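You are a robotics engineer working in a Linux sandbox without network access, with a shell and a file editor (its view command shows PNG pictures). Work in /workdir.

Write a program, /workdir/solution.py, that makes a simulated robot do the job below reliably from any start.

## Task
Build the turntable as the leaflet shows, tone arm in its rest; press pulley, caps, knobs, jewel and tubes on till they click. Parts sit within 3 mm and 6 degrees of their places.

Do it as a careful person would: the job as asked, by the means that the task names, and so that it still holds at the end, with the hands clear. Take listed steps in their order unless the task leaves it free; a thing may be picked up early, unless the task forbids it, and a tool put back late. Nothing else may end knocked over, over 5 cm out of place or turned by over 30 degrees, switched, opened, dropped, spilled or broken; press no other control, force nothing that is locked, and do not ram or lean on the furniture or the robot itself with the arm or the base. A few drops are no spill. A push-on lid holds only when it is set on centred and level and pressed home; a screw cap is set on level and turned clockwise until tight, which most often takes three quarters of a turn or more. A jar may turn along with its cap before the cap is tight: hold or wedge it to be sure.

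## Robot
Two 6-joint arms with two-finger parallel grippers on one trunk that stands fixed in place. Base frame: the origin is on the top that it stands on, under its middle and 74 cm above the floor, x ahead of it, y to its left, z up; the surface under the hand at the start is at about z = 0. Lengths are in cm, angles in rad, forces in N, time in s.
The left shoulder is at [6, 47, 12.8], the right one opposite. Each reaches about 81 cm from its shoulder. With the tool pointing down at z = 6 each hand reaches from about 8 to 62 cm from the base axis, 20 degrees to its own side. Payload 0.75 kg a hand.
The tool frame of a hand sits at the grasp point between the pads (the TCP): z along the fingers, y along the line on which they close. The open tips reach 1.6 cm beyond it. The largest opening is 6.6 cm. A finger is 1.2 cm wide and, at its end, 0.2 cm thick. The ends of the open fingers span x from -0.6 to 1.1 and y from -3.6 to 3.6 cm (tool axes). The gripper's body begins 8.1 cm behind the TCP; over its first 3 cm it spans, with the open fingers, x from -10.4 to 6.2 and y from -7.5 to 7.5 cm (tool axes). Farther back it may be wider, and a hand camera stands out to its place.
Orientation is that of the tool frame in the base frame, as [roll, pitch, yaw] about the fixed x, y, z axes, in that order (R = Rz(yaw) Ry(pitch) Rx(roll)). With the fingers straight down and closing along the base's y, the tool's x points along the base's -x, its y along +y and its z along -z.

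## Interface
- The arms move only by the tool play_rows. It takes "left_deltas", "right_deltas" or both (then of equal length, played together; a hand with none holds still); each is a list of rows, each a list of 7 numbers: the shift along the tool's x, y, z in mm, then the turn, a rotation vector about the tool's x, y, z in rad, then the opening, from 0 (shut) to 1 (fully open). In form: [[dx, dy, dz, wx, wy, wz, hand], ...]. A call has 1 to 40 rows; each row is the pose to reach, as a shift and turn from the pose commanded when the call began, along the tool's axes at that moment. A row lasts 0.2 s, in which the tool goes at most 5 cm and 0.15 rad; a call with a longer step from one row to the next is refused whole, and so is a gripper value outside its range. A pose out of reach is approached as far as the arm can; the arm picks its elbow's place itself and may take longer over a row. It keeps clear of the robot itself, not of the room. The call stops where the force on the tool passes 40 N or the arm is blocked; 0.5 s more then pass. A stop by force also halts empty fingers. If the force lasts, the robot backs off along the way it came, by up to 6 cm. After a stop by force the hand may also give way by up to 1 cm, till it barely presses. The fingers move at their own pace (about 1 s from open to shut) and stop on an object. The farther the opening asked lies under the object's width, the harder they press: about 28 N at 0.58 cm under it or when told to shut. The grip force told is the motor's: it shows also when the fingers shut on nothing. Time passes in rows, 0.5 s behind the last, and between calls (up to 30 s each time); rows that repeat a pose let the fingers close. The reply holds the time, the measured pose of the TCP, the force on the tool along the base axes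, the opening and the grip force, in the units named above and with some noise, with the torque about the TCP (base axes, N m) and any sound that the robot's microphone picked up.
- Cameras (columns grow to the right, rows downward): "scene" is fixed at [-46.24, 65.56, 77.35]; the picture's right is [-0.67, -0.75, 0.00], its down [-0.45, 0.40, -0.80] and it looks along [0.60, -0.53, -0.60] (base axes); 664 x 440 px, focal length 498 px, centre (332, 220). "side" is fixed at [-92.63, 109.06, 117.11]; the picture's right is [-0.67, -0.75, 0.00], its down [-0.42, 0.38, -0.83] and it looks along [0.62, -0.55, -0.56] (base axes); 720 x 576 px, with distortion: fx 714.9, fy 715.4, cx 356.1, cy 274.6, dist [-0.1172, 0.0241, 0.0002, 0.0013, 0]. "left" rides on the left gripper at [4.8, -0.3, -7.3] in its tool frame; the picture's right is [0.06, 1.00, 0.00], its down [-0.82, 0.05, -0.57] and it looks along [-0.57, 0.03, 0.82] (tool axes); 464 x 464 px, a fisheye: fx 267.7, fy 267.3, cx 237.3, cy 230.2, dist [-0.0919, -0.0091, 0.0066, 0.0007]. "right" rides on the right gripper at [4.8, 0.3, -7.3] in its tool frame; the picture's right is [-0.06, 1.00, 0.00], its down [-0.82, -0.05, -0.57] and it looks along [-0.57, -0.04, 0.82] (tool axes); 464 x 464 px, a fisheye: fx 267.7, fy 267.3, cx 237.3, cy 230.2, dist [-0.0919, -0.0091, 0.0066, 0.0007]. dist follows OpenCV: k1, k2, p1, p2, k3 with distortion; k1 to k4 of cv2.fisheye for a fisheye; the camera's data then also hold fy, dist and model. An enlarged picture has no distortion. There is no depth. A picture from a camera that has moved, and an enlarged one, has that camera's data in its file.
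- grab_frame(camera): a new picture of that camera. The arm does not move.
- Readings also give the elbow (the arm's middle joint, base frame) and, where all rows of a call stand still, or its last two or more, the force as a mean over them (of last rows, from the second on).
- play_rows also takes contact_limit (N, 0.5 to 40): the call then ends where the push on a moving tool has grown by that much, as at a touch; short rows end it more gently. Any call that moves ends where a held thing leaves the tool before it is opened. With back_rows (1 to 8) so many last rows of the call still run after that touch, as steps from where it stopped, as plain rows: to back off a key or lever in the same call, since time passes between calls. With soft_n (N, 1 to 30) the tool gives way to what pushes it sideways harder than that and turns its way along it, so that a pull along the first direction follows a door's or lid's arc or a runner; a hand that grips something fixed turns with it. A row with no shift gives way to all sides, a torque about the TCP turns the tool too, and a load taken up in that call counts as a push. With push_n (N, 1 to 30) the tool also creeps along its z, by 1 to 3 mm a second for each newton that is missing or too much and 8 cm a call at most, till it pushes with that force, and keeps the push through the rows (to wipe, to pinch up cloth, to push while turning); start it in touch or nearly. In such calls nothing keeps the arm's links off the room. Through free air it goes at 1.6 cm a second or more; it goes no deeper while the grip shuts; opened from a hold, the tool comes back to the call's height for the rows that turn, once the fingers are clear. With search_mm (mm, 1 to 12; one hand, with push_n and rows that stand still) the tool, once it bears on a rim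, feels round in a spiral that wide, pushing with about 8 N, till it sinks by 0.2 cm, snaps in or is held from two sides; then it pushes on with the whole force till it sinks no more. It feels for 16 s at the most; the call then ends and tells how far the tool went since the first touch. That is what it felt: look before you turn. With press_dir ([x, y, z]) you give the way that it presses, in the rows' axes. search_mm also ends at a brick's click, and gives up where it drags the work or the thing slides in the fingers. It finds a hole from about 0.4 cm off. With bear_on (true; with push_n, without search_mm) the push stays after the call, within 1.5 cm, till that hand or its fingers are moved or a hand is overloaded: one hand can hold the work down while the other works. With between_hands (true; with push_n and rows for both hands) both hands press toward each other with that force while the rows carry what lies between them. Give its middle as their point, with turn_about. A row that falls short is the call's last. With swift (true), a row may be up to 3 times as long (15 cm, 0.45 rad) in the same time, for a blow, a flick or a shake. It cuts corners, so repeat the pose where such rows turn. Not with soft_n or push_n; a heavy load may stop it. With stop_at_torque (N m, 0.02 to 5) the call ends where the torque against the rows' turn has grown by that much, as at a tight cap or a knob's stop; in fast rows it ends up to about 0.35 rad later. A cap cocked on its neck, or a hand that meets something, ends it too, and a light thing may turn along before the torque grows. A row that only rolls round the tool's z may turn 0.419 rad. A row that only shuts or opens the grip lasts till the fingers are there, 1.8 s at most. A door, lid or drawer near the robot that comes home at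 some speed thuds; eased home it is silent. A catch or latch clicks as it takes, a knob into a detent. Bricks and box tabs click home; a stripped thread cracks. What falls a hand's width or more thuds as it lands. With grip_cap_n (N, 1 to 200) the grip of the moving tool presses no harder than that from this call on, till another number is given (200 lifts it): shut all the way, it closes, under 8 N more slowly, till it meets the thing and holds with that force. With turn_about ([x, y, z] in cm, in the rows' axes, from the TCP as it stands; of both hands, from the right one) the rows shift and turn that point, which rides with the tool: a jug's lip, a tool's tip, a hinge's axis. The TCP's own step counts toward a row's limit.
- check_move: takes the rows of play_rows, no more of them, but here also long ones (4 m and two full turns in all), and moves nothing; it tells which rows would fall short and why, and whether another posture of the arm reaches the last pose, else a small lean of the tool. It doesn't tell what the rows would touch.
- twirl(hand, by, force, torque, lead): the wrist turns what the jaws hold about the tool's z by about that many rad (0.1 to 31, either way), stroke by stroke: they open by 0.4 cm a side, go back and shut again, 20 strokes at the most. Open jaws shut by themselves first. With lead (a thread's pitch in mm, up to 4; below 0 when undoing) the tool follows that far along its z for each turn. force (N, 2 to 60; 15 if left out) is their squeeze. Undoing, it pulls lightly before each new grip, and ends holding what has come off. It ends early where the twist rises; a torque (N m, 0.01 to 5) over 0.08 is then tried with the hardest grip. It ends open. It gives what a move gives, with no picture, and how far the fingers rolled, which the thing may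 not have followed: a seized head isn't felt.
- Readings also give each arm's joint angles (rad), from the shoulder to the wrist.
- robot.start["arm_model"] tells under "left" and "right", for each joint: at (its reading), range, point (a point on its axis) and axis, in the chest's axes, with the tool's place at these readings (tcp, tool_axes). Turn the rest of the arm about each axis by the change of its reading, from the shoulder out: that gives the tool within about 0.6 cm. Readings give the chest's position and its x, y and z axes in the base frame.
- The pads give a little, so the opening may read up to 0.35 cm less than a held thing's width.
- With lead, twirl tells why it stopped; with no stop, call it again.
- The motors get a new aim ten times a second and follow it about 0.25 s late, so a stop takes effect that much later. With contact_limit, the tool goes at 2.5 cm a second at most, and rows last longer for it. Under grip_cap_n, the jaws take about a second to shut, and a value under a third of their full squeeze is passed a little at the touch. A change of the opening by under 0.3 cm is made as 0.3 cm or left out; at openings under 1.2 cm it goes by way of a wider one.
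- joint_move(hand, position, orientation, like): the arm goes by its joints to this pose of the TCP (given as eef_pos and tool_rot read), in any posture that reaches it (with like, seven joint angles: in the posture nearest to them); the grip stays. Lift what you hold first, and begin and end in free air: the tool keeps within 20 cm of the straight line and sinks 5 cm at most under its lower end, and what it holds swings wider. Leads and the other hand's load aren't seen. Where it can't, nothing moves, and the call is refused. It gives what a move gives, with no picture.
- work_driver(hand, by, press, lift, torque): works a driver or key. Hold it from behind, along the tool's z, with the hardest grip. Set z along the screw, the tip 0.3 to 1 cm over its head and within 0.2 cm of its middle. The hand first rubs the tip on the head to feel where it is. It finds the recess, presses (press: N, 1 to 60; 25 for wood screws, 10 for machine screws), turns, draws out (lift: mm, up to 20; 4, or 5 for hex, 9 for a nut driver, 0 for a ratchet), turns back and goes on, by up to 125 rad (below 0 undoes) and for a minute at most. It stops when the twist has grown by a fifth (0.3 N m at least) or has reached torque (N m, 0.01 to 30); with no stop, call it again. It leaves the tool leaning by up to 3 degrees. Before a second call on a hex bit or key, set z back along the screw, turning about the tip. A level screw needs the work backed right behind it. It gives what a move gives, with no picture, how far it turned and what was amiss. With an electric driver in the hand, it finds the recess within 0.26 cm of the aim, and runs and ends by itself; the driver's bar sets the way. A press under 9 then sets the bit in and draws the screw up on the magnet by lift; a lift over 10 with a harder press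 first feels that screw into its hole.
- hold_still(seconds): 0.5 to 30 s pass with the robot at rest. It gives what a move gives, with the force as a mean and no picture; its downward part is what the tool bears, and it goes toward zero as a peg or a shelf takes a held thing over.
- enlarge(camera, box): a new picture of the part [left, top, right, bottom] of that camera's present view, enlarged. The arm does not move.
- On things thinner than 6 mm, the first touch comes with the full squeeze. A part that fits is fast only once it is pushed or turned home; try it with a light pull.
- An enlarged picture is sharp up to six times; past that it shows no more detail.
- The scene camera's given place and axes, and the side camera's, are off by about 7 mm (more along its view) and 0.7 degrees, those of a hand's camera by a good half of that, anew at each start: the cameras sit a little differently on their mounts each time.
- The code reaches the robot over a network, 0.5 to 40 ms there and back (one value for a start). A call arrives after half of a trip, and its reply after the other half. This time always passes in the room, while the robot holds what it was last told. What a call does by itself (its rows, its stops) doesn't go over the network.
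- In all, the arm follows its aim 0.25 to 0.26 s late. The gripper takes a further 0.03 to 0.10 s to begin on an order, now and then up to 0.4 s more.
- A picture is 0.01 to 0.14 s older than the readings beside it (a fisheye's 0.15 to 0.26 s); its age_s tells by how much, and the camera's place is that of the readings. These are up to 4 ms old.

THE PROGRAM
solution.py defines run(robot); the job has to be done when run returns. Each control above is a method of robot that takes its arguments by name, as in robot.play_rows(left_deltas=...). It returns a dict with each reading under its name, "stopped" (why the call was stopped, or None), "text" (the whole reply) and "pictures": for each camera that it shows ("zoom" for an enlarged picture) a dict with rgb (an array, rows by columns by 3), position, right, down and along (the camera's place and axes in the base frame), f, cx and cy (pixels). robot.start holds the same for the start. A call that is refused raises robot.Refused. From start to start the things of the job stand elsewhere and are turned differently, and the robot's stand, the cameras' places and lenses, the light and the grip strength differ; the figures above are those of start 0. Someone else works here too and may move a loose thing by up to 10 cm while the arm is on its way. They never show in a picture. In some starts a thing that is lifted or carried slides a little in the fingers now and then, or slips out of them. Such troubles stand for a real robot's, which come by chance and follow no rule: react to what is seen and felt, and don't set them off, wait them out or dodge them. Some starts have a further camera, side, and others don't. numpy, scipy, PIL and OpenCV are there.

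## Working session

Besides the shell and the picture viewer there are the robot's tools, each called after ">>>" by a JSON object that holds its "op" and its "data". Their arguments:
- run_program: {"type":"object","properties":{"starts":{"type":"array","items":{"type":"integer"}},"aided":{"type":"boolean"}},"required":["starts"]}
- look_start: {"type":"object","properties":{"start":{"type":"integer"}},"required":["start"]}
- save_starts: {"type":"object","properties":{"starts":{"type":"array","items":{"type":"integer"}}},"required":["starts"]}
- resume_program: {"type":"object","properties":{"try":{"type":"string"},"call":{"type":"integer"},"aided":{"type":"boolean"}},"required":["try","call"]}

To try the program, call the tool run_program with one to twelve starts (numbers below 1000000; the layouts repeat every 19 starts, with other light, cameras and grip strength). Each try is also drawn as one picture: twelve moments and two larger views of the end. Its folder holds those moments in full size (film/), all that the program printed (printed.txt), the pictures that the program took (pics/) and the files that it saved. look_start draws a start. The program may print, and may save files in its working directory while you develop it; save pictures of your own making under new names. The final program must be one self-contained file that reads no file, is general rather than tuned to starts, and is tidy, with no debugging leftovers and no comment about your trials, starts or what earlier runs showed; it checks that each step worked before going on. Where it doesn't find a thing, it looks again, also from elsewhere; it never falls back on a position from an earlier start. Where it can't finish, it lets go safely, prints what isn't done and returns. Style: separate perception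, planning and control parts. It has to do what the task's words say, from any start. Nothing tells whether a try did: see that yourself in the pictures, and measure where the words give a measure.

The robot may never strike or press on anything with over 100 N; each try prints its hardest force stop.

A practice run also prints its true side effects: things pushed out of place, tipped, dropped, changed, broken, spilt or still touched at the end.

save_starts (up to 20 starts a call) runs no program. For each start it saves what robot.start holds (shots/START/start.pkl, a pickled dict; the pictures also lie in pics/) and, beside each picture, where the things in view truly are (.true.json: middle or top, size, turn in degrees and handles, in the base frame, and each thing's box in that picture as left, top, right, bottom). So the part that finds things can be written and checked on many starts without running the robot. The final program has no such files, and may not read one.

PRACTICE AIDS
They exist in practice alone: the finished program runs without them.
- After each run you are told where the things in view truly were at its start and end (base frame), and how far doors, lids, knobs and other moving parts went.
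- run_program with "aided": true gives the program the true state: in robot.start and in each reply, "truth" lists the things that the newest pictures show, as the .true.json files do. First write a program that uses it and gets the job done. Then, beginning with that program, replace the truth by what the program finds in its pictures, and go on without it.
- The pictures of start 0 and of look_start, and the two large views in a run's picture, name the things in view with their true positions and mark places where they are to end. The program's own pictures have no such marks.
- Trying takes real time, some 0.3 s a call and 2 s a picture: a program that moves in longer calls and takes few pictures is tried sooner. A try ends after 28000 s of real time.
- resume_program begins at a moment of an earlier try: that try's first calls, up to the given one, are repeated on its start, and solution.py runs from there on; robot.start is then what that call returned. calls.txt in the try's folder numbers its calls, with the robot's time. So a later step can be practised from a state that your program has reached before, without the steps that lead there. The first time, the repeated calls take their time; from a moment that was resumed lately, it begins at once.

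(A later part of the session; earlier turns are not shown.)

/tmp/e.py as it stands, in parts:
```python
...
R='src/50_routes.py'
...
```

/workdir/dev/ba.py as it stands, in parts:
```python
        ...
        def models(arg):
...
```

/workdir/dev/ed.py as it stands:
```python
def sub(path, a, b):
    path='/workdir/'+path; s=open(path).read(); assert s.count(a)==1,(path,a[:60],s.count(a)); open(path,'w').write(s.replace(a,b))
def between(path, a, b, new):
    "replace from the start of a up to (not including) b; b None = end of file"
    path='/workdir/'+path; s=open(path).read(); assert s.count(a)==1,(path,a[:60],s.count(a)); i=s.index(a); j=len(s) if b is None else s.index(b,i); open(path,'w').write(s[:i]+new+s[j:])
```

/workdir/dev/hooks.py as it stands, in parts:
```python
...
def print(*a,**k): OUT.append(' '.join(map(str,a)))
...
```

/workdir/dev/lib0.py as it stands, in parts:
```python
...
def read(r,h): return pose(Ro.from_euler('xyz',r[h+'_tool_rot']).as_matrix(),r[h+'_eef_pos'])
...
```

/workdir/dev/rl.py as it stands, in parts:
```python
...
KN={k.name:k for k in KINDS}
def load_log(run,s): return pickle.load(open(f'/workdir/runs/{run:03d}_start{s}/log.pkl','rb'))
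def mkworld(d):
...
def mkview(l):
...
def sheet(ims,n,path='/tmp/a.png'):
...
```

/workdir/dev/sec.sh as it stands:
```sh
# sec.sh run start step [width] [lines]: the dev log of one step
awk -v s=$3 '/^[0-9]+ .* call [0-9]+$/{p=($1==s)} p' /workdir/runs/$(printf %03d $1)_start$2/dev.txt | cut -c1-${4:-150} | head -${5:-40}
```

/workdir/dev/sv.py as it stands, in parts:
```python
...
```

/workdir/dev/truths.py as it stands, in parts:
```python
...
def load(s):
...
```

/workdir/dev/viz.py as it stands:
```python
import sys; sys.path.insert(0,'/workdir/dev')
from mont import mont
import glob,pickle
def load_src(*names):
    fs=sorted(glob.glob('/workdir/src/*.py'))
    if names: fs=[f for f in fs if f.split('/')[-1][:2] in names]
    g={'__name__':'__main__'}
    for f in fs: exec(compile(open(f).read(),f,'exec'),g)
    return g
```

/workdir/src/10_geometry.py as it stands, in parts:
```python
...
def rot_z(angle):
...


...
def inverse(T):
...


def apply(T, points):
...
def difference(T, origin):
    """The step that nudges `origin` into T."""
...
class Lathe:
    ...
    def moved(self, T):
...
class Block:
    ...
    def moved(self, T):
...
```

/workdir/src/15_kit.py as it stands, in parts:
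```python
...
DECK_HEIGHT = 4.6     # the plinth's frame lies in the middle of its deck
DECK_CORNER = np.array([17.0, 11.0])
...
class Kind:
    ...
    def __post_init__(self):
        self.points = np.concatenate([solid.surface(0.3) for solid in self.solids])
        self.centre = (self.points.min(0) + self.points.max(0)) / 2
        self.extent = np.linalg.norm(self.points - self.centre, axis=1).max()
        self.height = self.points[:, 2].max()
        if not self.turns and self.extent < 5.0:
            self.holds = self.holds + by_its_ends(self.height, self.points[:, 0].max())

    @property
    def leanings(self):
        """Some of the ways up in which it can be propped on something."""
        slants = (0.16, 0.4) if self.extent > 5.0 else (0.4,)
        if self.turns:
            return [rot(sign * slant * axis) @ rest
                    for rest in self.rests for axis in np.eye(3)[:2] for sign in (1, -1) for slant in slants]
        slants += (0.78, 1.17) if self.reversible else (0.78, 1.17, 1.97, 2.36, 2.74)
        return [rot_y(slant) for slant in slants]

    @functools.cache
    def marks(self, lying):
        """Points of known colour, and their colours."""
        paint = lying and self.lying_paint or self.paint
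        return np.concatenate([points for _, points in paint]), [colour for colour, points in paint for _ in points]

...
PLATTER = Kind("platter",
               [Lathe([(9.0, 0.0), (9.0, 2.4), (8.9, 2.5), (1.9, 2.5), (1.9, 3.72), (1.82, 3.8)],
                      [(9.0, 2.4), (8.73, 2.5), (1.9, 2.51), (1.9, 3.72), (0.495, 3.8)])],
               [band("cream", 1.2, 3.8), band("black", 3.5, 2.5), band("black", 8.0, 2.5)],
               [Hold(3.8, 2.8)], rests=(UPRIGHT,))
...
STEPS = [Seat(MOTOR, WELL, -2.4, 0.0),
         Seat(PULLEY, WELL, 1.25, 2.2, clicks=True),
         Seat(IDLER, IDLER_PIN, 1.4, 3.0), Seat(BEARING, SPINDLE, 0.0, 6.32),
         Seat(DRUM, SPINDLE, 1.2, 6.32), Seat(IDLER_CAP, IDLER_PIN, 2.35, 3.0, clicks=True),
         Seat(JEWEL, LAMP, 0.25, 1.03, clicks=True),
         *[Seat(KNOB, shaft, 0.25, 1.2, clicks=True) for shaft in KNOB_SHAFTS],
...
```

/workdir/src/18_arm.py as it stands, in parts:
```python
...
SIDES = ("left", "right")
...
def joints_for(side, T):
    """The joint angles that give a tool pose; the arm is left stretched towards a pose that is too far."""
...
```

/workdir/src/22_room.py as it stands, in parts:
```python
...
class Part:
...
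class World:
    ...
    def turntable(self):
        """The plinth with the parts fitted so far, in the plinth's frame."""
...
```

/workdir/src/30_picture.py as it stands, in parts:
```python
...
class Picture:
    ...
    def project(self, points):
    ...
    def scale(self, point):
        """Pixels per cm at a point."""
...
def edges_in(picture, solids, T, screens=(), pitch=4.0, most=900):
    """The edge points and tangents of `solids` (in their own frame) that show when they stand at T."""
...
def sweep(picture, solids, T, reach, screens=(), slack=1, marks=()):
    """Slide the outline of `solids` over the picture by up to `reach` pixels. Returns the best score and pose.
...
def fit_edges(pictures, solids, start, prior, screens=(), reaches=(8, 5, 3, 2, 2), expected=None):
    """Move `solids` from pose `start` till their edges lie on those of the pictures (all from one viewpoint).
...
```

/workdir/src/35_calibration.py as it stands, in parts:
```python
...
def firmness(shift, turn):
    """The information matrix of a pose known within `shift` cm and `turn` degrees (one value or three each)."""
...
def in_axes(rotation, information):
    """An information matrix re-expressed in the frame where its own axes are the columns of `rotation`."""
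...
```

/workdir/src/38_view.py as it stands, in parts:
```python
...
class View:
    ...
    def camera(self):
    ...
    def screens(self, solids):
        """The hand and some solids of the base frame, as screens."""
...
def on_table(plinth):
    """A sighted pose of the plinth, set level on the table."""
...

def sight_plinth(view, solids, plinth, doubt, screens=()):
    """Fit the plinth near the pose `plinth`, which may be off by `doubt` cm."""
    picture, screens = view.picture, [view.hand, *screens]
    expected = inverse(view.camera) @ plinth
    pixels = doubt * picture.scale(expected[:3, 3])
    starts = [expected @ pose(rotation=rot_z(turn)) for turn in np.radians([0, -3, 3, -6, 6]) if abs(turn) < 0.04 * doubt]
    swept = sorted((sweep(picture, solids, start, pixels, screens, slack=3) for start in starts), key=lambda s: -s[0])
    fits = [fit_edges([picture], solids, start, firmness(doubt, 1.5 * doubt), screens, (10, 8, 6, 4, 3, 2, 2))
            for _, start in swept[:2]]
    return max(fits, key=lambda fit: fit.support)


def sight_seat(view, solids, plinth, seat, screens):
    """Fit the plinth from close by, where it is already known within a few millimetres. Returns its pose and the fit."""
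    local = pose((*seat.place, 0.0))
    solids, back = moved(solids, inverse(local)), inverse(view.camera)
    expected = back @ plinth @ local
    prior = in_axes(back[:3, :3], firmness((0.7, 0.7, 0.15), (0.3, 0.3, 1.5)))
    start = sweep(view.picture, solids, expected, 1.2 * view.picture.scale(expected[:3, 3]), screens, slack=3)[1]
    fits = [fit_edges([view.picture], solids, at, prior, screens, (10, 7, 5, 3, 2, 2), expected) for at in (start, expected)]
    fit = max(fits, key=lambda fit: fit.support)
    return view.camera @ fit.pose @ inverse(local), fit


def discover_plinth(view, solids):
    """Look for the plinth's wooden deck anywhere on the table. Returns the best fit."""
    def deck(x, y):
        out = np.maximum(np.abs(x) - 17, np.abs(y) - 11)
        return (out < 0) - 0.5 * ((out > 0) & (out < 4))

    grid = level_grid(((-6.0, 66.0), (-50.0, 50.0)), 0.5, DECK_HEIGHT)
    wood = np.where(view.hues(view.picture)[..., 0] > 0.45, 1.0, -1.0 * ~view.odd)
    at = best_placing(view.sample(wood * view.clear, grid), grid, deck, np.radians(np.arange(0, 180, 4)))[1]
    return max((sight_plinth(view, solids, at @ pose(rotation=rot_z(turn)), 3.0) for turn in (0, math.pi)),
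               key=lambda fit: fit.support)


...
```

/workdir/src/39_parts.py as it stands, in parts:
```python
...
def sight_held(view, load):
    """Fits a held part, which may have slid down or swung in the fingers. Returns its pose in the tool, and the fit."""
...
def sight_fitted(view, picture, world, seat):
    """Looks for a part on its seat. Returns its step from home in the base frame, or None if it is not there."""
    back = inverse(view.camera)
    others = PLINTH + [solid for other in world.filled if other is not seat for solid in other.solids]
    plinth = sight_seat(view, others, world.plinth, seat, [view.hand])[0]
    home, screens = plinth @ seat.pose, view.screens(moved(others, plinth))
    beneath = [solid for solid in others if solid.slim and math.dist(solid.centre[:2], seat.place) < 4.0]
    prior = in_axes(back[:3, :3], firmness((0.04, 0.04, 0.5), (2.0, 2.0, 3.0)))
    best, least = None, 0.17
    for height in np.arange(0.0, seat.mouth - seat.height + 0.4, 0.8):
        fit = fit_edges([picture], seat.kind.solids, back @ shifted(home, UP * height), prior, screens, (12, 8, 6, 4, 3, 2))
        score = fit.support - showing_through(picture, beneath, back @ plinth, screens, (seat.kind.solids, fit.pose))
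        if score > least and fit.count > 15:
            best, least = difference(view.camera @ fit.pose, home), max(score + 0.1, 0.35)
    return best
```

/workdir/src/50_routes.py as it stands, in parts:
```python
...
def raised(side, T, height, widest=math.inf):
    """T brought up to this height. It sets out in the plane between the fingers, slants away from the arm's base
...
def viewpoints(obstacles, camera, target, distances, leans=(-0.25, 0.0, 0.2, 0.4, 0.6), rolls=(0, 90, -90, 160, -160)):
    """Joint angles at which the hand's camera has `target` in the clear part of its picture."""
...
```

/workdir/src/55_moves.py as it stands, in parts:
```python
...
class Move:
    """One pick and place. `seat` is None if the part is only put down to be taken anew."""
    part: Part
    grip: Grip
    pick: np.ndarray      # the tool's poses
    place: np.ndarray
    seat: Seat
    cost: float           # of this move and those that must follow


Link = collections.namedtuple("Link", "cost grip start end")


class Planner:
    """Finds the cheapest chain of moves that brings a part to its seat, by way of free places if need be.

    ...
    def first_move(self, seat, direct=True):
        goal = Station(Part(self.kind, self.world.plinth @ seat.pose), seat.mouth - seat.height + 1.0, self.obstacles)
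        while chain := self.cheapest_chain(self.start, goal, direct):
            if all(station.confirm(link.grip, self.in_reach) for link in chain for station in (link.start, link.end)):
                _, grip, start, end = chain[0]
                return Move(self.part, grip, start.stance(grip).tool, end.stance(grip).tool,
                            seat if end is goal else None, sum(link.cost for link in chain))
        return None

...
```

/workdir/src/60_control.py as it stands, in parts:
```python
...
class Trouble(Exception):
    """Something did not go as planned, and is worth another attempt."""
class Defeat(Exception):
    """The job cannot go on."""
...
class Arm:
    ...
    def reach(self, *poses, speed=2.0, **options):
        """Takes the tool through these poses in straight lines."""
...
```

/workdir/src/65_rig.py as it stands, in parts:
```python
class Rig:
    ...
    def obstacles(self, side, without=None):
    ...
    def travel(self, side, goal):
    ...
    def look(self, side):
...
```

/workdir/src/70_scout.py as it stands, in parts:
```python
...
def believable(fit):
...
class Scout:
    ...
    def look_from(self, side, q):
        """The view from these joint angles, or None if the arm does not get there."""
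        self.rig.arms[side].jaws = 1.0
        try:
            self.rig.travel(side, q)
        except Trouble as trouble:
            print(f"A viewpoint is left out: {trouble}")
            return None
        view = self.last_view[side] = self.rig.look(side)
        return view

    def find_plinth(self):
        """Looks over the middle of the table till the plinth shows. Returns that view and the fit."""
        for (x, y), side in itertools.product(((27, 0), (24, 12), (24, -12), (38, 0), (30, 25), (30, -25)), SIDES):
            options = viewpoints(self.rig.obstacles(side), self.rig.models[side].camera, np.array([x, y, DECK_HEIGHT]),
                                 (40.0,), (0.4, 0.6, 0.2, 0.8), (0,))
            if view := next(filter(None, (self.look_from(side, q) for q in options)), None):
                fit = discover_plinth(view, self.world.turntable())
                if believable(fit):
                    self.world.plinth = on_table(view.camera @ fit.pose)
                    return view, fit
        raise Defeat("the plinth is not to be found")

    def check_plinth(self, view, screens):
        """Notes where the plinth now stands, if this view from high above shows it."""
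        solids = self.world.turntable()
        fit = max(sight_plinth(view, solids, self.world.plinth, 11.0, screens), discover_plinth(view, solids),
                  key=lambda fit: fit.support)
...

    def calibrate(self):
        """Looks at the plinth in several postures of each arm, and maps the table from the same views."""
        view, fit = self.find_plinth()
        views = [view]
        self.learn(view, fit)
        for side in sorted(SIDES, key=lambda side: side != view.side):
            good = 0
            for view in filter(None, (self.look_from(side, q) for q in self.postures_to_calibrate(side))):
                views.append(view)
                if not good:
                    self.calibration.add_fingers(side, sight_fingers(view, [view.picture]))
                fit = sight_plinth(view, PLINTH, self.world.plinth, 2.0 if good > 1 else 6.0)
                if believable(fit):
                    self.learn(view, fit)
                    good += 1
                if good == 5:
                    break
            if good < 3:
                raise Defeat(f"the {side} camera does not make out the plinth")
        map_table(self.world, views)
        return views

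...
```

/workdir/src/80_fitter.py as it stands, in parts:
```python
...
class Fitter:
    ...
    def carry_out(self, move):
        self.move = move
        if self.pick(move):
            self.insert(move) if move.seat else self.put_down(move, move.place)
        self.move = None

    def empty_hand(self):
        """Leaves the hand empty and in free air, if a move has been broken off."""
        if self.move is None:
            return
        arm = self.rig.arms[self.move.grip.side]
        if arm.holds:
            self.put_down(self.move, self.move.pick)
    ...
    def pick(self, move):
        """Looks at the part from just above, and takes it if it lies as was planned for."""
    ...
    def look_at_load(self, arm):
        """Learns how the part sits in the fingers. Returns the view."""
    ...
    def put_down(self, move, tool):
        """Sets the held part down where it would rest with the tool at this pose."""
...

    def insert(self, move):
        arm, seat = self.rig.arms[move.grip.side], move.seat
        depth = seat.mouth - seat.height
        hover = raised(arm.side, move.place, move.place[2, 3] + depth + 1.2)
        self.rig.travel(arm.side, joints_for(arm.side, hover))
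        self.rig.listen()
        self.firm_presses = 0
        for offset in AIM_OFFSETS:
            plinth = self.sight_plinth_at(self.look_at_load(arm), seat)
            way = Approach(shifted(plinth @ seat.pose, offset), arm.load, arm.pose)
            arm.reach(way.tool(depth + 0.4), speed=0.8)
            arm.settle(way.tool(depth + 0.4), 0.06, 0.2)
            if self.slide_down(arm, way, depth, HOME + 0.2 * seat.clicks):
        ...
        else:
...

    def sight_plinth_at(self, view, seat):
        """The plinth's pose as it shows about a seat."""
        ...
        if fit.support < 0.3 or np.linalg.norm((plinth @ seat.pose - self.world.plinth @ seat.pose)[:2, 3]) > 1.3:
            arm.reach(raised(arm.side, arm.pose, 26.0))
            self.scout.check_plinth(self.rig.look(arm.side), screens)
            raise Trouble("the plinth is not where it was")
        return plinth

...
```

```bash
cd /workdir && python3 - <<'E'
import sys; sys.path.insert(0,'dev')
from ed import *
sub('src/70_scout.py','''        self.rig.arms[side].jaws = 1.0
        try:''','''        if self.rig.arms[side].load is None:
            self.rig.arms[side].jaws = 1.0
        try:''')
s=open('src/70_scout.py').read()
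a=s.index('    def find_plinth(self):'); b=s.index('    def calibrate(self):')
s=s[:a]+'''    def find_plinth(self):
        """Looks over the middle of the table till the plinth shows, and notes where it stands unless that is
        where it was known to be. Returns that view and the fit."""
        known, solids = self.world.plinth, self.world.turntable()
        for (x, y), side in itertools.product(((27, 0), (24, 12), (24, -12), (38, 0), (30, 25), (30, -25)), SIDES):
            options = viewpoints(self.rig.obstacles(side), self.rig.models[side].camera, np.array([x, y, DECK_HEIGHT]),
                                 (40.0,), (0.4, 0.6, 0.2, 0.8), (0,))
            view = next(filter(None, (self.look_from(side, q) for q in options)), None)
            if view and believable(fit := discover_plinth(view, solids, known)):
                found = on_table(view.camera @ fit.pose)
                if known is None or np.linalg.norm(difference(found, known) * [1, 1, 0, 0, 0, DECK_CORNER[0]]) > 0.6:
                    self.world.plinth = found
                return view, fit
        raise Defeat("the plinth is not to be found")

'''+s[b:]
open('src/70_scout.py','w').write(s)
sub('src/38_view.py','''def discover_plinth(view, solids):
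    """Look for the plinth's wooden deck anywhere on the table. Returns the best fit."""''','''def discover_plinth(view, solids, known):
    """Look for the plinth's wooden deck anywhere on the table, and near its `known` pose if any. Returns the best fit."""''')
sub('src/38_view.py','''    return max((sight_plinth(view, solids, at @ pose(rotation=rot_z(turn)), 3.0) for turn in (0, math.pi)),
               key=lambda fit: fit.support)
''','''    fits = [sight_plinth(view, solids, at @ pose(rotation=rot_z(turn)), 3.0) for turn in (0, math.pi)]
    if known is not None:
        fits.append(sight_plinth(view, solids, known, 11.0))
    return max(fits, key=lambda fit: fit.support)
''')
sub('src/38_view.py','''def sight_plinth(view, solids, plinth, doubt, screens=()):''','''def sight_plinth(view, solids, plinth, doubt):''')
sub('src/38_view.py','''    picture, screens = view.picture, [view.hand, *screens]
''','''    picture, screens = view.picture, [view.hand]
''')
sub('src/38_view.py','''    start = sweep(view.picture, solids, expected, 1.2 * view.picture.scale(expected[:3, 3]), screens, slack=3)[1]
    fits = [fit_edges([view.picture], solids, at, prior, screens, (10, 7, 5, 3, 2, 2), expected) for at in (start, expected)]
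    fit = max(fits, key=lambda fit: fit.support)
''','''    swept = sweep(view.picture, solids, expected, 1.2 * view.picture.scale(expected[:3, 3]), screens, slack=3)[1]
    fits = []
    for start in [swept, expected] + [expected @ pose(step * axis) for axis in np.eye(3) for step in (0.35, -0.35)]:
        fits.append(fit_edges([view.picture], solids, start, prior, screens, (10, 7, 5, 3, 2, 2), expected))
        fit = max(fits, key=lambda fit: fit.support)
        if len(fits) > 1 and fit.support > 0.5:
            break
''')
sub('src/80_fitter.py','''        self.move = move
        if self.pick(move):
            self.insert(move) if move.seat else self.put_down(move, move.place)
        self.move = None
''','''        self.move = move
        sighted = self.look_ahead(move) if move.seat and move.part.kind is PLATTER else None
        if self.pick(move):
            self.insert(move, sighted) if move.seat else self.put_down(move, move.place)
        self.move = None

    def look_ahead(self, move):
        """Sights the plinth with the empty hand from over the seat, for a part that will hide it from the camera."""
        self.rig.travel(move.grip.side, joints_for(move.grip.side, move.hover))
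        return self.sight_plinth_at(self.rig.look(move.grip.side), move.seat)
''')
sub('src/80_fitter.py','''    def insert(self, move):
        arm, seat = self.rig.arms[move.grip.side], move.seat
        depth = seat.mouth - seat.height
        hover = raised(arm.side, move.place, move.place[2, 3] + depth + 1.2)
''','''    def insert(self, move, sighted):
        """Sets the held part on its seat. The plinth is looked at from there, unless it has been `sighted` before."""
        arm, seat, depth, hover = self.rig.arms[move.grip.side], move.seat, move.seat.depth, move.hover
''')
sub('src/80_fitter.py','''            plinth = self.sight_plinth_at(self.look_at_load(arm), seat)
''','''            view = self.look_at_load(arm)
            plinth = self.sight_plinth_at(view, seat) if sighted is None else sighted
''')
sub('src/80_fitter.py','''            arm.reach(raised(arm.side, arm.pose, 26.0))
            self.scout.check_plinth(self.rig.look(arm.side), screens)
            raise Trouble("the plinth is not where it was")
''','''            arm.reach(raised(arm.side, arm.pose, 22.0))
            self.scout.find_plinth()
            raise Trouble("the plinth did not show where it was expected")
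''')
sub('src/55_moves.py','''    cost: float           # of this move and those that must follow

''','''    cost: float           # of this move and those that must follow

    @property
    def hover(self):
        """The tool's pose with the part a little above its seat's mouth."""
        return raised(self.grip.side, self.place, self.place[2, 3] + self.seat.depth + 1.2)

''')
sub('src/55_moves.py','seat.mouth - seat.height + 1.0','seat.depth + 1.0')
sub('src/39_parts.py','seat.mouth - seat.height + 0.4','seat.depth + 0.4')
sub('src/15_kit.py','''    @property
    def pose(self):
        return pose((*self.place, self.height))
''','''    @property
    def depth(self):
        return self.mouth - self.height

    @property
    def pose(self):
        return pose((*self.place, self.height))
''')
E
grep -n "sight_plinth(" src/*; dev/build.sh dev/hooks.py
cat > /tmp/t4.py <<'E'
import sys; A=sys.argv[1:]; sys.argv=sys.argv[:1]
exec(open('/workdir/dev/rl.py').read()); cv2.setNumThreads(1)
for d in pickle.load(open(f'/workdir/data/seat{A[0]}.pkl','rb')):
    l=d['l']
    if l['step']==14 or d['sup']>0.5: continue
    v=mkview(l); W=mkworld(l['world']); seat=STEPS[l['step']]; screens=[v.hand]
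    if d['held']: screens.append((Part(KN[d['held'][0]],d['held'][1]).solids,inverse(v.model.camera)))
    pl,fit=sight_seat(v,W.turntable(),W.plinth,seat,screens); e=(pl@seat.pose-W.plinth@seat.pose)[:3,3]
    if np.linalg.norm(e-d['d'])>0.03: print(d['s'],l['step'],round(d['sup'],2),round(fit.support,2),d['d'].round(2),e.round(2))
E
export OMP_NUM_THREADS=1 OPENBLAS_NUM_THREADS=1; time (python3 /tmp/t4.py 37 & python3 /tmp/t4.py 41; wait); cat dev/res.py
```

```text
src/38_view.py:139:def sight_plinth(view, solids, plinth, doubt):
src/38_view.py:176:    fits = [sight_plinth(view, solids, at @ pose(rotation=rot_z(turn)), 3.0) for turn in (0, math.pi)]
src/38_view.py:178:        fits.append(sight_plinth(view, solids, known, 11.0))
src/70_scout.py:56:                fit = sight_plinth(view, PLINTH, self.world.plinth, 2.0 if good > 1 else 6.0)
# res.py run start step [until] [call=N] : builds solution.py that resumes at the beginning of that step,
# or (call=N) at the look numbered N within it with the world as logged then; prints the call number
import sys,pickle,base64,zlib,os
opt=dict(a.split('=') for a in sys.argv if '=' in a); A=[int(a) for a in sys.argv[1:] if '=' not in a]
run,s,step=A[:3]; D=f'/workdir/runs/{run:03d}_start{s}/'; L=pickle.load(open(D+'log.pkl','rb'))
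l=[l for l in L if l['what']=='step' and l['step']==step][0]; S=dict(l['state'],n=l['n'])
if 'call' in opt:
    n=S['n']=int(opt['call']); C=pickle.load(open(D+'calls.pkl','rb'))[:n]; S['world']=[l for l in L if l['n']<=n][-1]['world']; S['unclicked']=[step]
    for c in C[l['n']:]:
        if 'aim2' in c: S['arms'][c['side']].update(aim=c['aim2'],jaws=c['op']/6.6); S['working']=c['side']
open('/tmp/resume.py','w').write("RESUME=%r\n"%base64.b64encode(zlib.compress(pickle.dumps(S))).decode()+(f"DEV['until']={A[3]}\n" if len(A)>3 else ''))
os.system('/workdir/dev/build.sh dev/hooks.py /tmp/resume.py '+opt.get('extra','')); print(f'{run:03d}_start{s}',S['n'])
real	0m18.904s
user	0m34.688s
sys	0m0.259s
```

```bash
cd /workdir && head -5 dev/ba.py; cat > /tmp/t5.py <<'E'
import sys; A=sys.argv[1:]; sys.argv=sys.argv[:1]
exec(open('/workdir/dev/rl.py').read()); cv2.setNumThreads(1)
old=fit_edges
def fit_edges(p,s,start,prior,scr,reaches,expected):
    f=old(p,s,start,prior,scr,reaches,expected); x=difference(v.camera@f.pose,v.camera@expected); print('   ',round(f.support,2),difference(v.camera@start,v.camera@expected)[:3].round(2),x[:3].round(2),np.degrees(x[3:]).round(2)); return f
for d in pickle.load(open(f'/workdir/data/seat41.pkl','rb')):
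    l=d['l']
    if d['s']!=59 or l['n'] not in(321,346): continue
    v=mkview(l); W=mkworld(l['world']); seat=STEPS[l['step']]; screens=[v.hand]
    if d['held']: screens.append((Part(KN[d['held'][0]],d['held'][1]).solids,inverse(v.model.camera)))
    pl,fit=sight_seat(v,W.turntable(),W.plinth,seat,screens); print(l['n'],(pl@seat.pose)[:3,3].round(2),np.degrees(v.read).round(0))
E
python3 /tmp/t5.py; python3 - <<'E'
import pickle,numpy as np
D=sum((pickle.load(open(f'/workdir/data/seat{r}.pkl','rb')) for r in(37,41)),[])
for d in sorted(D,key=lambda d:-np.linalg.norm(d['d']))[:22]: print(d['s'],d['l']['step'],d['l']['view']['h'],round(d['sup'],2),d['d'].round(2),np.degrees(d['l']['view']['q']).round(0))
E
```

```text
exec(open('/workdir/dev/viz.py').read()); globals().update(load_src()); exec(open('/workdir/dev/model0.py').read())
import lib0
np.set_printoptions(precision=3,suppress=True,linewidth=200)
def bundle(make,p,views,poses,priors,free=None,reaches=(6,4,3,2,2),psig=0.1,verbose=True):
    """views: dict(pic,key,arg,screens,pre). model in camera = pre@poses[key]"""
321 [ 40.09 -17.45   4.69] [ 55.   5. 126. -78.  31. 101.]
346 [ 40.15 -17.41   4.88] [ 53.   5. 122. -63.  31.  86.]
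44 0 left 0.51 [ 0.66 -0.15  0.1 ] [ -76.    2.  130.   70.   46. -114.]
44 0 left 0.52 [ 0.65 -0.15  0.12] [ -76.    2.  130.   70.   46. -114.]
44 0 left 0.51 [ 0.64 -0.15  0.1 ] [ -77.    2.  130.   70.   46. -114.]
44 0 left 0.52 [ 0.61 -0.14  0.12] [ -77.    2.  130.   70.   46. -114.]
44 0 left 0.52 [ 0.6  -0.14  0.11] [ -77.    2.  130.   70.   46. -114.]
59 11 right 0.55 [0.44 0.43 0.03] [ 55.  -8. 108. -43.  48.  57.]
59 5 right 0.6 [-0.13  0.53  0.28] [ 61.  42.  53.   3.  67. -16.]
44 0 left 0.52 [ 0.56 -0.14  0.12] [ -77.    2.  130.   70.   46. -114.]
44 0 left 0.53 [ 0.55 -0.11  0.13] [ -77.    2.  130.   70.   46. -114.]
59 7 right 0.51 [-0.07  0.46  0.29] [74. 49. 40. -1. 80. -3.]
44 5 right 0.62 [ 0.51 -0.12  0.12] [67. 42. 55.  5. 54. -9.]
44 0 left 0.58 [ 0.51 -0.11  0.1 ] [-66.  -3. 127.  39.  33. -66.]
59 16 right 0.58 [-0.53  0.05 -0.01] [ 60.  18.  88.  -2.  76. -31.]
59 15 right 0.63 [-0.43  0.26  0.13] [63. 37. 53. -2. 79.  2.]
44 7 left 0.44 [0.5  0.05 0.01] [-66.   2. 114.  -0.  64.  -7.]
59 16 right 0.58 [-0.5   0.04 -0.02] [ 60.  18.  88.  -2.  76. -31.]
59 11 right 0.29 [0.34 0.32 0.15] [ 55.   5. 126. -78.  31. 101.]
44 1 left 0.6 [ 0.46 -0.12 -0.  ] [-55.  12. 100.  -0.  68.   4.]
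40 14 left 0.6 [-0.22 -0.42 -0.03] [-59.  33.  58.  -1.  91.   2.]
44 5 left 0.58 [ 0.42 -0.15  0.04] [-54.  15.  92.  -0.  73.   5.]
44 14 left 0.54 [ 0.15 -0.42 -0.01] [-60.  19.  81.  -0.  81.  -1.]
59 11 right 0.65 [0.23 0.25 0.28] [ 53.   5. 122. -63.  31.  86.]
```

```bash
cd /workdir && cat src/35_calibration.py src/18_arm.py
```

```text
# =============================================================================
# Perception: calibrating the joints' zeros and the hand cameras on the plinth
# =============================================================================

def firmness(shift, turn):
    """The information matrix of a pose known within `shift` cm and `turn` degrees (one value or three each)."""
    return np.diag(np.concatenate([np.broadcast_to(shift, 3), np.radians(np.broadcast_to(turn, 3))]) ** -2.0)


def in_axes(rotation, information):
    """An information matrix re-expressed in the frame where its own axes are the columns of `rotation`."""
    turn = np.kron(np.eye(2), rotation)
    return turn @ information @ turn.T


def camera_pose(data):
    axes = np.stack([data["right"], data["down"], data["along"]], 1)
    return pose(data["position"], Rotation.from_matrix(axes).as_matrix())


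def read_pose(reply, side):
    return pose(reply[f"{side}_eef_pos"], Rotation.from_euler("xyz", reply[f"{side}_tool_rot"]).as_matrix())


class ArmModel:
    """What turns an arm's readings into true poses: the joints' zero errors and the camera's place on the hand."""

    def __init__(self, side, nominal_camera):
        self.side = side
        self.nominal_camera = nominal_camera
        self.set(np.zeros(12))

    def set(self, errors):
        self.errors = errors
        self.camera = nudged(self.nominal_camera, errors[6:])

    def true_joints(self, read):
        return read + self.errors[:6]

    def read_joints(self, true):
        return true - self.errors[:6]

    def camera_at(self, read):
        return tool_pose(self.side, self.true_joints(read)) @ self.camera


class Calibration:
    """Fits both arms' errors, and the plinth's place, to sightings of the plinth and of the fingertips."""

    SPREAD = np.concatenate([np.radians([1.2, 0.7, 0.8, 2.5, 1.3, 3.5]), [0.35] * 3, np.radians([0.35] * 3)])

    def __init__(self, models):
        self.models = models
        self.plinth_sightings, self.finger_sightings = [], []

    @staticmethod
    def whitener(fit, play, pivot):
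        """Scales a fit's miss to standard deviations, given `play` (cm, degrees) of the pose about `pivot`."""
        lever = np.eye(6)
        lever[:3, 3:] = np.cross(fit.pose[:3, 3] - pivot, np.eye(3))
        spread = 6 * np.linalg.inv(fit.information + firmness(20, 40)) + lever @ np.linalg.inv(firmness(*play)) @ lever.T
        return np.linalg.cholesky(np.linalg.inv(spread)).T

    def add_plinth(self, side, read, fit):
        tool = inverse(self.models[side].camera)[:3, 3]
        self.plinth_sightings.append((side, read, fit.pose, self.whitener(fit, (0.07, 0.15), tool)))

    def add_fingers(self, side, fit):
        self.finger_sightings.append((side, fit.pose, self.whitener(fit, (0.03, 0.1), fit.pose[:3, 3])))

    def solve(self, plinth):
        """Updates the arms' models and returns the plinth's pose."""
        def unpack(x):
            for side, errors in zip(SIDES, x[4:].reshape(2, 12)):
                self.models[side].set(errors * self.SPREAD)
            return pose((x[0], x[1], DECK_HEIGHT + 0.1 * x[3]), rot_z(x[2]))

        def misses(x):
            at = unpack(x)
            seen = [scale @ difference(sighted, inverse(self.models[side].camera_at(read)) @ at)
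                    for side, read, sighted, scale in self.plinth_sightings]
            held = [scale @ difference(sighted, inverse(self.models[side].camera))
                    for side, sighted, scale in self.finger_sightings]
            return np.concatenate([x[3:], *seen, *held])

        start = np.concatenate([plinth[:2, 3], [yaw_of(plinth), 0.0],
                                *[self.models[side].errors / self.SPREAD for side in SIDES]])
        return unpack(least_squares(misses, start, loss="soft_l1", f_scale=2.5, max_nfev=12).x)


# =============================================================================
# The robot: kinematics of an arm, and the shape of a hand
# =============================================================================

SIDES = ("left", "right")
SHOULDER = {"left": np.array([6.0, 47.0, 12.8]), "right": np.array([6.0, -47.0, 12.8])}
UPPER_ARM, ELBOW_KINK = math.hypot(30.0, 5.955), math.atan2(5.955, 30.0)
FOREARM, WRIST_TO_TOOL = 30.0, 19.97

# Joints: waist, shoulder, elbow, forearm roll, wrist pitch, wrist roll. The limits leave room for calibration.
JOINT_LOW = np.array([-2.9, -1.7, 0.42, -2.9, 0.2, -2.9])
JOINT_HIGH = np.array([2.9, 1.19, 2.9, 2.9, 2.14, 2.9])
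JOINT_STIFFNESS = np.array([43.0, 265.0, 227.0, 10.4, 37.0, 10.4])     # N m / rad


def joint_frames(side, q):
    """The axis of each joint, a point on that axis, and the tool's pose."""
    waist = rot_z(q[0])
    elbow = SHOULDER[side] + waist @ rot_y(q[1] + ELBOW_KINK)[:, 2] * UPPER_ARM
    forearm = waist @ rot_y(q[1] + q[2]) @ rot_z(q[3])
    wrist = elbow + forearm[:, 2] * FOREARM
    tool = forearm @ rot_y(q[4]) @ rot_z(q[5])
    axes = np.array([UP, waist[:, 1], waist[:, 1], forearm[:, 2], forearm[:, 1], tool[:, 2]])
    points = np.array([SHOULDER[side], SHOULDER[side], elbow, wrist, wrist, wrist])
    return axes, points, pose(wrist + tool[:, 2] * WRIST_TO_TOOL, tool)


def tool_pose(side, q):
    return joint_frames(side, q)[2]


def joints_for(side, T):
    """The joint angles that give a tool pose; the arm is left stretched towards a pose that is too far."""
    wrist = T[:3, 3] - WRIST_TO_TOOL * T[:3, 2] - SHOULDER[side]
    waist, out = math.atan2(wrist[1], wrist[0]), math.hypot(wrist[0], wrist[1])
    cosine = min(max((wrist @ wrist - UPPER_ARM ** 2 - FOREARM ** 2) / (2 * UPPER_ARM * FOREARM), -1.0), 1.0)
    bend = math.acos(cosine)
    lean = math.atan2(out, wrist[2]) - math.atan2(FOREARM * math.sin(bend), UPPER_ARM + FOREARM * cosine)
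    M = (rot_z(waist) @ rot_y(lean + bend)).T @ T[:3, :3]
    return np.array([waist, lean - ELBOW_KINK, bend + ELBOW_KINK, math.atan2(M[1, 2], M[0, 2]),
                     math.acos(min(max(M[2, 2], -1.0), 1.0)), math.atan2(M[2, 1], -M[2, 0])])


def within_limits(q, slack=0.0):
    return bool(np.all((q > JOINT_LOW - slack) & (q < JOINT_HIGH + slack)))


def gravity_load(side, q):
    """Roughly the torque (N m) that the arm's own weight puts on each joint."""
    axes, points, tool = joint_frames(side, q)
    shoulder, elbow, wrist = points[1:4]
    links = [(0.8, shoulder + 0.65 * (elbow - shoulder), 2), (0.9, (elbow + wrist) / 2, 3),
             (1.0, wrist + 8 * tool[:3, 2] - 0.5 * tool[:3, 0], 6)]
    load = np.zeros(6)
    for mass, centre, joints in links:
        lever = centre - points[:joints]
        load[:joints] += 0.0981 * mass * (axes[:joints, 1] * lever[:, 0] - axes[:joints, 0] * lever[:, 1])
    return load


def wind_up(side, q, force, point):
    """How far each joint's aim must lead it for the hand to push with this force at this point."""
    axes, points, _ = joint_frames(side, q)
    return np.cross(axes, (point - points) / 100) @ force / JOINT_STIFFNESS


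def hand_down(position, heading, tilt=0.0):
    """A tool pose with the fingers down, the camera looking towards `heading`, and the tips swung that way."""
    return pose(position, rot_z(heading) @ rot_y(math.pi - tilt))


def heading_to(side, point):
    return math.atan2(point[1] - SHOULDER[side][1], point[0] - SHOULDER[side][0])
```

```bash
cd /workdir && sed -i 's/^for d in pickle/sight_seat.__globals__["fit_edges"]=fit_edges\nfor d in pickle/' /tmp/t5.py; python3 /tmp/t5.py; bash dev/sec.sh 37 44 0 170 32
```

```text
    0.29 [0.19 0.23 0.37] [0.34 0.32 0.15] [ 0.38 -0.11 -0.63]
    0.25 [0. 0. 0.] [ 0.3   0.3  -0.03] [ 0.46 -0.13 -0.7 ]
    0.17 [-0.   -0.35  0.  ] [0.04 0.02 0.15] [ 0.36 -0.03 -1.23]
    0.25 [ 0.    0.35 -0.  ] [ 0.3   0.3  -0.02] [ 0.51 -0.12 -0.72]
    0.29 [ 0.35 -0.    0.  ] [0.33 0.32 0.15] [ 0.38 -0.11 -0.65]
    0.22 [-0.35  0.    0.  ] [0.02 0.29 0.07] [ 0.24 -0.08 -1.95]
    0.29 [0.   0.   0.35] [0.33 0.32 0.15] [ 0.38 -0.12 -0.65]
    0.22 [ 0.    0.   -0.35] [0.01 0.27 0.08] [ 0.24 -0.07 -1.92]
321 [ 40.09 -17.45   4.69] [ 55.   5. 126. -78.  31. 101.]
    0.65 [0.14 0.17 0.21] [0.23 0.25 0.28] [-0.19  0.28  0.22]
    0.31 [0. 0. 0.] [0.14 0.21 0.1 ] [ 0.22 -0.04 -0.01]
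346 [ 40.15 -17.41   4.88] [ 53.   5. 122. -63.  31.  86.]
0 motor call 57
 move  left 0 12 up seat [43.91, 4.52, 2.32] cost 1.43 cpu 2
 hover 0.61 [43.94, 4.28, 2.35]
   ! 65 insert stopped in row 7 (left hand): the held thing left the tool; the commanded pose is now the  None
motor: the left hand does not hold the part; trying again
   jump left 68 [-0.16, 0.3, -0.8, 0.17, 0.79, -0.09]
  hint arm pillar t0 [41.3, 5.3, 2.9]  e0.31 c0.88 g0.41=0.44 call 73
  hint motor t90 [39.5, 6.5, 6.1]  e0.32 c0.79 g0.95=0.53 call 83
  verdict 1 motor t90 [40.1, 6.2, 6.2]  0.45 0.04 call 88
  verdict 2 motor t90 [40.0, 4.5, 6.2]  0.37 0.04 call 92
  verdict 3 motor t90 [40.0, 4.5, 6.2]  0.36 0.03 call 96
 search search_deck ['motor'] -> ['motor'] calls 31
  hint motor t90 [41.8, 5.4, 1.6]  e0.23 c0.78 g0.69=0.42 call 115
  verdict 1 motor t90 [42.5, 6.0, 1.6]  0.52 0.14 call 118
  verdict 2 motor t90 [42.5, 6.0, 1.6]  0.34 0.01 call 122
  verdict 3 motor t90 [41.6, 5.3, 1.6]  0.35 0.02 call 125
  hint motor t0 [41.2, 4.9, 2.3]  e0.28 c0.79 g0.47=0.42 call 128
  verdict 1 motor t90 [41.7, 4.1, 1.6]  0.46 0.03 call 131
  verdict 2 motor t90 [42.6, 5.9, 1.6]  0.38 0.03 call 135
  verdict 3 motor t90 [42.6, 5.9, 1.6]  0.35 0.03 call 139
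  hint arm pillar t0 [41.6, 5.4, 2.9]  e0.27 c0.75 g0.49=0.41 call 143
  hint motor t90 [42.0, 4.7, 1.6]  e0.29 c0.76 g0.73=0.47 call 151
  verdict 1 motor t90 [41.7, 4.0, 1.6]  0.45 0.09 call 154
  verdict 2 motor t90 [42.6, 6.0, 1.6]  0.36 0.03 call 158
  verdict 3 motor t90 [41.1, 5.4, 1.6]  0.39 0.04 call 161
 search find_again ['motor'] -> [] calls 94
 move  left 0 -30 ly relay [41.05, 5.41, 1.62] cost 6.65 cpu 39
 hover 0.29 [42.0, 5.38, 1.58]
motor: the left hand does not hold the part; trying again
  hint motor t90 [42.6, 5.0, 1.6]  e0.41 c0.88 g0.67=0.57 call 173
  verdict 1 motor t90 [42.6, 5.0, 1.7]  0.56 0.17 call 176
  verdict 2 motor t90 [42.6, 5.0, 1.7]  0.52 0.07 call 180
```

```bash
cd /workdir && bash dev/sec.sh 37 44 0 170 80 | tail -36 | grep -E "move|down|held|trying|after"; for r in 037 041; do for d in runs/${r}_*; do echo -n "$(grep -c '^ down' $d/dev.txt) "; done; done
```

```text
 held 0.28 [-0.12, -0.01, 0.02] [-0.0, -1.0, 0.0]
 down [0.01, -0.03, 2.82] [2.53, 2.16, 2.27, 1.92] [-0.6, 0.16]
 held 0.33 [-0.53, 0.03, 0.32] [-0.0, -11.0, 0.0]
 down [0.06, -0.01, 2.8] [2.11, 1.81, 1.09, 1.07, 1.08, 1.06] [-0.08, 0.06]
 held 0.34 [-0.45, 0.01, 0.24] [-0.0, -8.0, 0.0]
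 down [0.01, -0.01, 2.64] [2.0, 1.19, 1.06, 1.06, 1.05] [-0.02, -0.15]
 held 0.41 [-0.0, 0.0, -0.08] [0.0, -1.0, -0.0]
 down [-0.03, 0.05, 2.75] [1.95, 1.13, 1.12, 1.07, 1.05] [-0.05, 0.11]
motor: it does not go onto its seat; trying again
 held 0.25 [0.45, -0.01, -0.2] [0.0, 8.0, -0.0]
 move  left 0 -45 ly seat [22.1, 8.91, 6.2] cost 4.18 cpu 2
 held 0.39 [-0.08, -0.0, -0.01] [0.0, -1.0, 0.0]
 down [0.0, 0.05, 2.71] [2.05, 2.04, 1.27, 1.15, 1.13, 1.11, 1.07] [0.07, -0.01]
 held 0.37 [0.08, -0.01, -0.01] [0.0, 1.0, 0.0]
 down [0.0, -0.01, 2.92] [2.04, 1.19, 1.14, 1.14, 1.11] [0.05, -0.03]
 held 0.37 [0.05, -0.01, -0.01] [0.0, 1.0, 0.0]
 down [0.02, 0.04, 2.88] [2.0, 1.45, 1.38, 1.32, 1.27] [0.05, -0.02]
 held 0.4 [-0.4, -0.02, -0.44] [0.0, -11.0, 0.0]
 down [-0.01, 0.13, 2.61] [2.4, 2.34] [0.06, -0.1]
 held 0.38 [0.04, 0.02, 0.04] [-0.0, 1.0, -0.0]
 down [-0.02, -0.07, 2.91] [2.56, 2.5] [-0.02, 0.04]
 held 0.4 [-0.02, -0.01, -0.03] [-0.0, -1.0, -0.0]
 down [-0.02, 0.03, 2.91] [2.52, 2.5] [-0.09, -0.06]
 held 0.4 [0.02, 0.03, 0.01] [-0.0, 0.0, -0.0]
 down [-0.03, -0.02, 2.91] [2.38, 2.38] [0.07, 0.1]
motor: it does not go onto its seat; trying again
 held 0.46 [0.36, -0.02, 0.55] [0.0, 12.0, 0.0]
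 move  left 0 -40 ly seat [22.13, 9.18, 6.2] cost 4.19 cpu 2
 held 0.38 [-0.1, 0.02, -0.03] [-0.0, -1.0, -0.0]
 down [-0.0, 0.05, 2.76] [1.97, 1.16, 1.11, 1.09, 1.05] [0.07, -0.0]
 held 0.37 [0.48, 0.0, 0.37] [0.0, 11.0, 0.0]
 down [-0.03, 0.02, 2.69] [2.06, 2.05, 1.95, 1.92, 1.83] [-0.42, 0.11]
 held 0.47 [0.35, 0.01, 0.56] [0.0, 11.0, 0.0]
 down [-0.05, 0.09, 2.85] [2.4, 2.37] [-0.34, 0.16]
22 20 20 21 20 17 20 20 49 20 21 21 20 20 20 20 20 21 23 20 20 20 20 21 
```

```bash
cd /workdir && bash dev/sec.sh 37 44 0 170 200 | grep -E "move|trying|after|press" | tail -14; cat > /tmp/t6.py <<'E'
exec(open('/workdir/dev/rl.py').read())
L=[l for l in load_log(37,44) if l['what']=='look' and l['step']==0 and l['phase']=='insert' and l['load']]
ims=[]
for l in L[::4][:8]:
    v=mkview(l); im=np.clip(v.picture.rgb[...,::-1],0,255).astype(np.uint8).copy()
    load=Part(KN[l['load'][0]],l['load'][1]); T=inverse(v.model.camera)@sight_held(v,load)[0]
    for u in v.picture.project(apply(T,edges_in(v.picture,load.kind.solids,T,[v.hand])[0])): cv2.circle(im,tuple(np.round(u).astype(int).tolist()),0,(0,0,255),-1)
    im=im[20:320,80:380].copy(); cv2.putText(im,str(l['n']),(3,14),0,0.5,(0,255,255),1); ims.append(im)
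sheet(ims,4)
E
python3 /tmp/t6.py; cat src/20_hand.py
```

```text
 move  left 0 90 ly relay [42.63, 4.99, 1.66] cost 5.26 cpu 7
 move  left 0 45 ly seat [22.0, 9.02, 6.2] cost 4.13 cpu 2
motor: it does not go onto its seat; trying again
 move  left 0 -45 ly seat [22.1, 8.91, 6.2] cost 4.18 cpu 2
motor: it does not go onto its seat; trying again
 move  left 0 -40 ly seat [22.13, 9.18, 6.2] cost 4.19 cpu 2
motor: it does not go onto its seat; trying again
 move  left 0 50 ly seat [22.23, 9.42, 6.2] cost 4.21 cpu 2
motor: it does not go onto its seat; trying again
 move  left 0 -50 ly seat [22.57, 9.62, 6.2] cost 4.25 cpu 2
motor: the left hand does not hold the part; trying again
 move  left 0 35 ly seat [27.21, 10.89, 6.13] cost 4.84 cpu 8
 press 0,1,6 (6,-11,20)  2,-1,6 (-1,-8,15)  1,0,0 (-1,-10,15)  
 after 0.54 0.31 [-0.01, -0.02, 0.18] [1.0, -0.0, 0.0]
# =============================================================================
# The hand's shape, in the tool frame
# =============================================================================

TIP_X, TIP_Z = 0.33, 1.6      # middle of the fingertips' ends
PINCH = np.array([TIP_X, 0.0, TIP_Z - 0.3])     # the point of the tool that is put on a part's axis
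FULL_OPENING = 6.6

# Sections through one shut finger, from the tip back: (z, least x, most x, inner y, outer y).
FINGER_SECTIONS = [(TIP_Z, -0.19, 0.85, -0.01, 0.04), (-2.0, -1.5, 1.62, 0.355, 1.51),
                   (-4.8, -3.2, 3.5, 0.6, 2.8), (-7.3, -2.8, 3.0, 0.5, 2.8)]

HAND_BODY = [box((-3.4, 3.6), (-7.7, 7.7), (-9.9, -7.35)),       # rail
             box((-11.2, -3.0), (-2.5, 2.5), (-14.0, -9.0)),     # bracket
             box((-3.2, 3.2), (-3.5, 3.5), (-22.0, -9.9)),       # wrist
             box((3.0, 6.4), (-1.4, 1.4), (-9.6, -7.0))]         # camera


@functools.lru_cache(maxsize=64)
def fingers(opening):
    """The solids of both fingers; the first two are the tips, with the edges that the hand's camera sees."""
    solids = []
    for pair in zip(FINGER_SECTIONS, FINGER_SECTIONS[1:]):
        corners = np.array([(x, y + opening / 2, z) for z, x0, x1, y0, y1 in pair for y in (y0, y1) for x in (x0, x1)])
        solids += [Block(corners * [1, side, 1], [(0, 1), (0, 4), (3, 7)]) for side in (1, -1)]
    return solids
```

View /tmp/a.png

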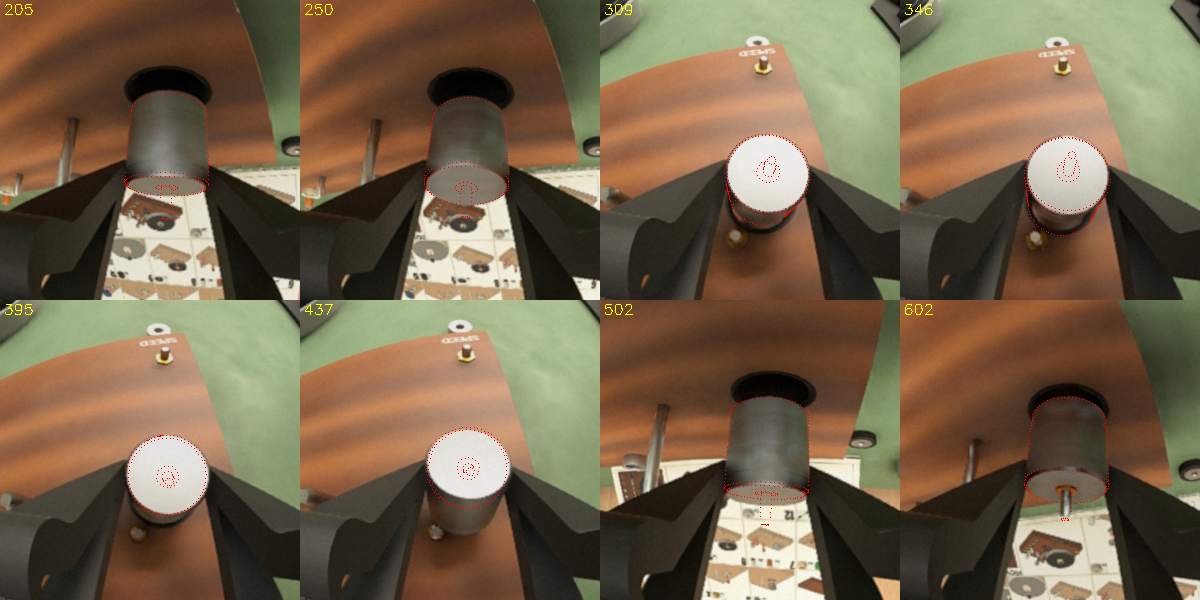

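```bash
cd /workdir && python3 - <<'E'
import sys; sys.path.insert(0,'dev')
from ed import *
s=open('src/38_view.py').read()
a=s.index('    swept = sweep(view.picture, solids, expected, 1.2'); b=s.index('    return view.camera @ fit.pose @ inverse(local), fit')
s=s[:a]+'''    start = sweep(view.picture, solids, expected, 1.2 * view.picture.scale(expected[:3, 3]), screens, slack=3)[1]
    fits = [fit_edges([view.picture], solids, at, prior, screens, (10, 7, 5, 3, 2, 2), expected) for at in (start, expected)]
    fit = max(fits, key=lambda fit: fit.support)
'''+s[b:]
open('src/38_view.py','w').write(s)
E
cat > /tmp/t5.py <<'E'
import sys; A=sys.argv[1:]; sys.argv=sys.argv[:1]
exec(open('/workdir/dev/rl.py').read()); cv2.setNumThreads(1)
for d in pickle.load(open(f'/workdir/data/seat41.pkl','rb')):
    l=d['l']
    if d['s']!=59 or l['n'] not in(321,): continue
    v=view=mkview(l); W=mkworld(l['world']); seat=STEPS[l['step']]; screens=[v.hand]
    if d['held']: screens.append((Part(KN[d['held'][0]],d['held'][1]).solids,inverse(v.model.camera)))
    local = pose((*seat.place, 0.0)); solids, back = moved(W.turntable(), inverse(local)), inverse(view.camera); expected = back @ W.plinth @ local
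    start = sweep(view.picture, solids, expected, 1.2 * view.picture.scale(expected[:3, 3]), screens, slack=3)[1]
    for z,t in((0.15,0.3),(0.3,0.3),(0.3,0.6),(0.5,1.0)):
      for R in((10,7,5,3,2,2),(16,12,8,5,3,2,2)):
        prior = in_axes(back[:3, :3], firmness((0.7, 0.7, z), (t, t, 1.5)))
        for st in(start,expected):
            f=fit_edges([view.picture], solids, st, prior, screens, R, expected); x=difference(v.camera@f.pose,v.camera@expected); print(z,t,R[0],round(f.support,2),x[:3].round(2),np.degrees(x[3:]).round(2))
E
python3 /tmp/t5.py
```

```text
0.15 0.3 10 0.29 [0.34 0.32 0.15] [ 0.38 -0.11 -0.63]
0.15 0.3 10 0.25 [ 0.3   0.3  -0.03] [ 0.46 -0.13 -0.7 ]
0.15 0.3 16 0.63 [0.44 0.36 0.41] [-0.2   0.21 -0.4 ]
0.15 0.3 16 0.28 [0.33 0.32 0.15] [ 0.38 -0.11 -0.65]
0.3 0.3 10 0.63 [0.44 0.36 0.41] [-0.2   0.21 -0.41]
0.3 0.3 10 0.26 [ 0.29  0.3  -0.  ] [ 0.56 -0.13 -0.77]
0.3 0.3 16 0.63 [0.44 0.36 0.41] [-0.2   0.21 -0.41]
0.3 0.3 16 0.27 [0.17 0.29 0.28] [ 0.04 -0.03 -1.25]
0.3 0.6 10 0.4 [0.42 0.35 0.33] [ 0.01 -0.63 -0.45]
0.3 0.6 10 0.27 [ 0.31  0.31 -0.03] [ 0.85 -0.16 -0.65]
0.3 0.6 16 0.63 [0.43 0.36 0.41] [-0.21  0.24 -0.41]
0.3 0.6 16 0.31 [0.32 0.32 0.19] [ 1.   -0.48 -0.64]
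0.5 1.0 10 0.37 [0.4  0.33 0.29] [-0.27 -2.34 -0.58]
0.5 1.0 10 0.27 [ 0.31  0.31 -0.03] [ 0.96 -0.04 -0.61]
0.5 1.0 16 0.63 [0.43 0.36 0.41] [-0.22  0.24 -0.41]
0.5 1.0 16 0.33 [0.34 0.32 0.18] [ 1.4  -0.9  -0.56]
```

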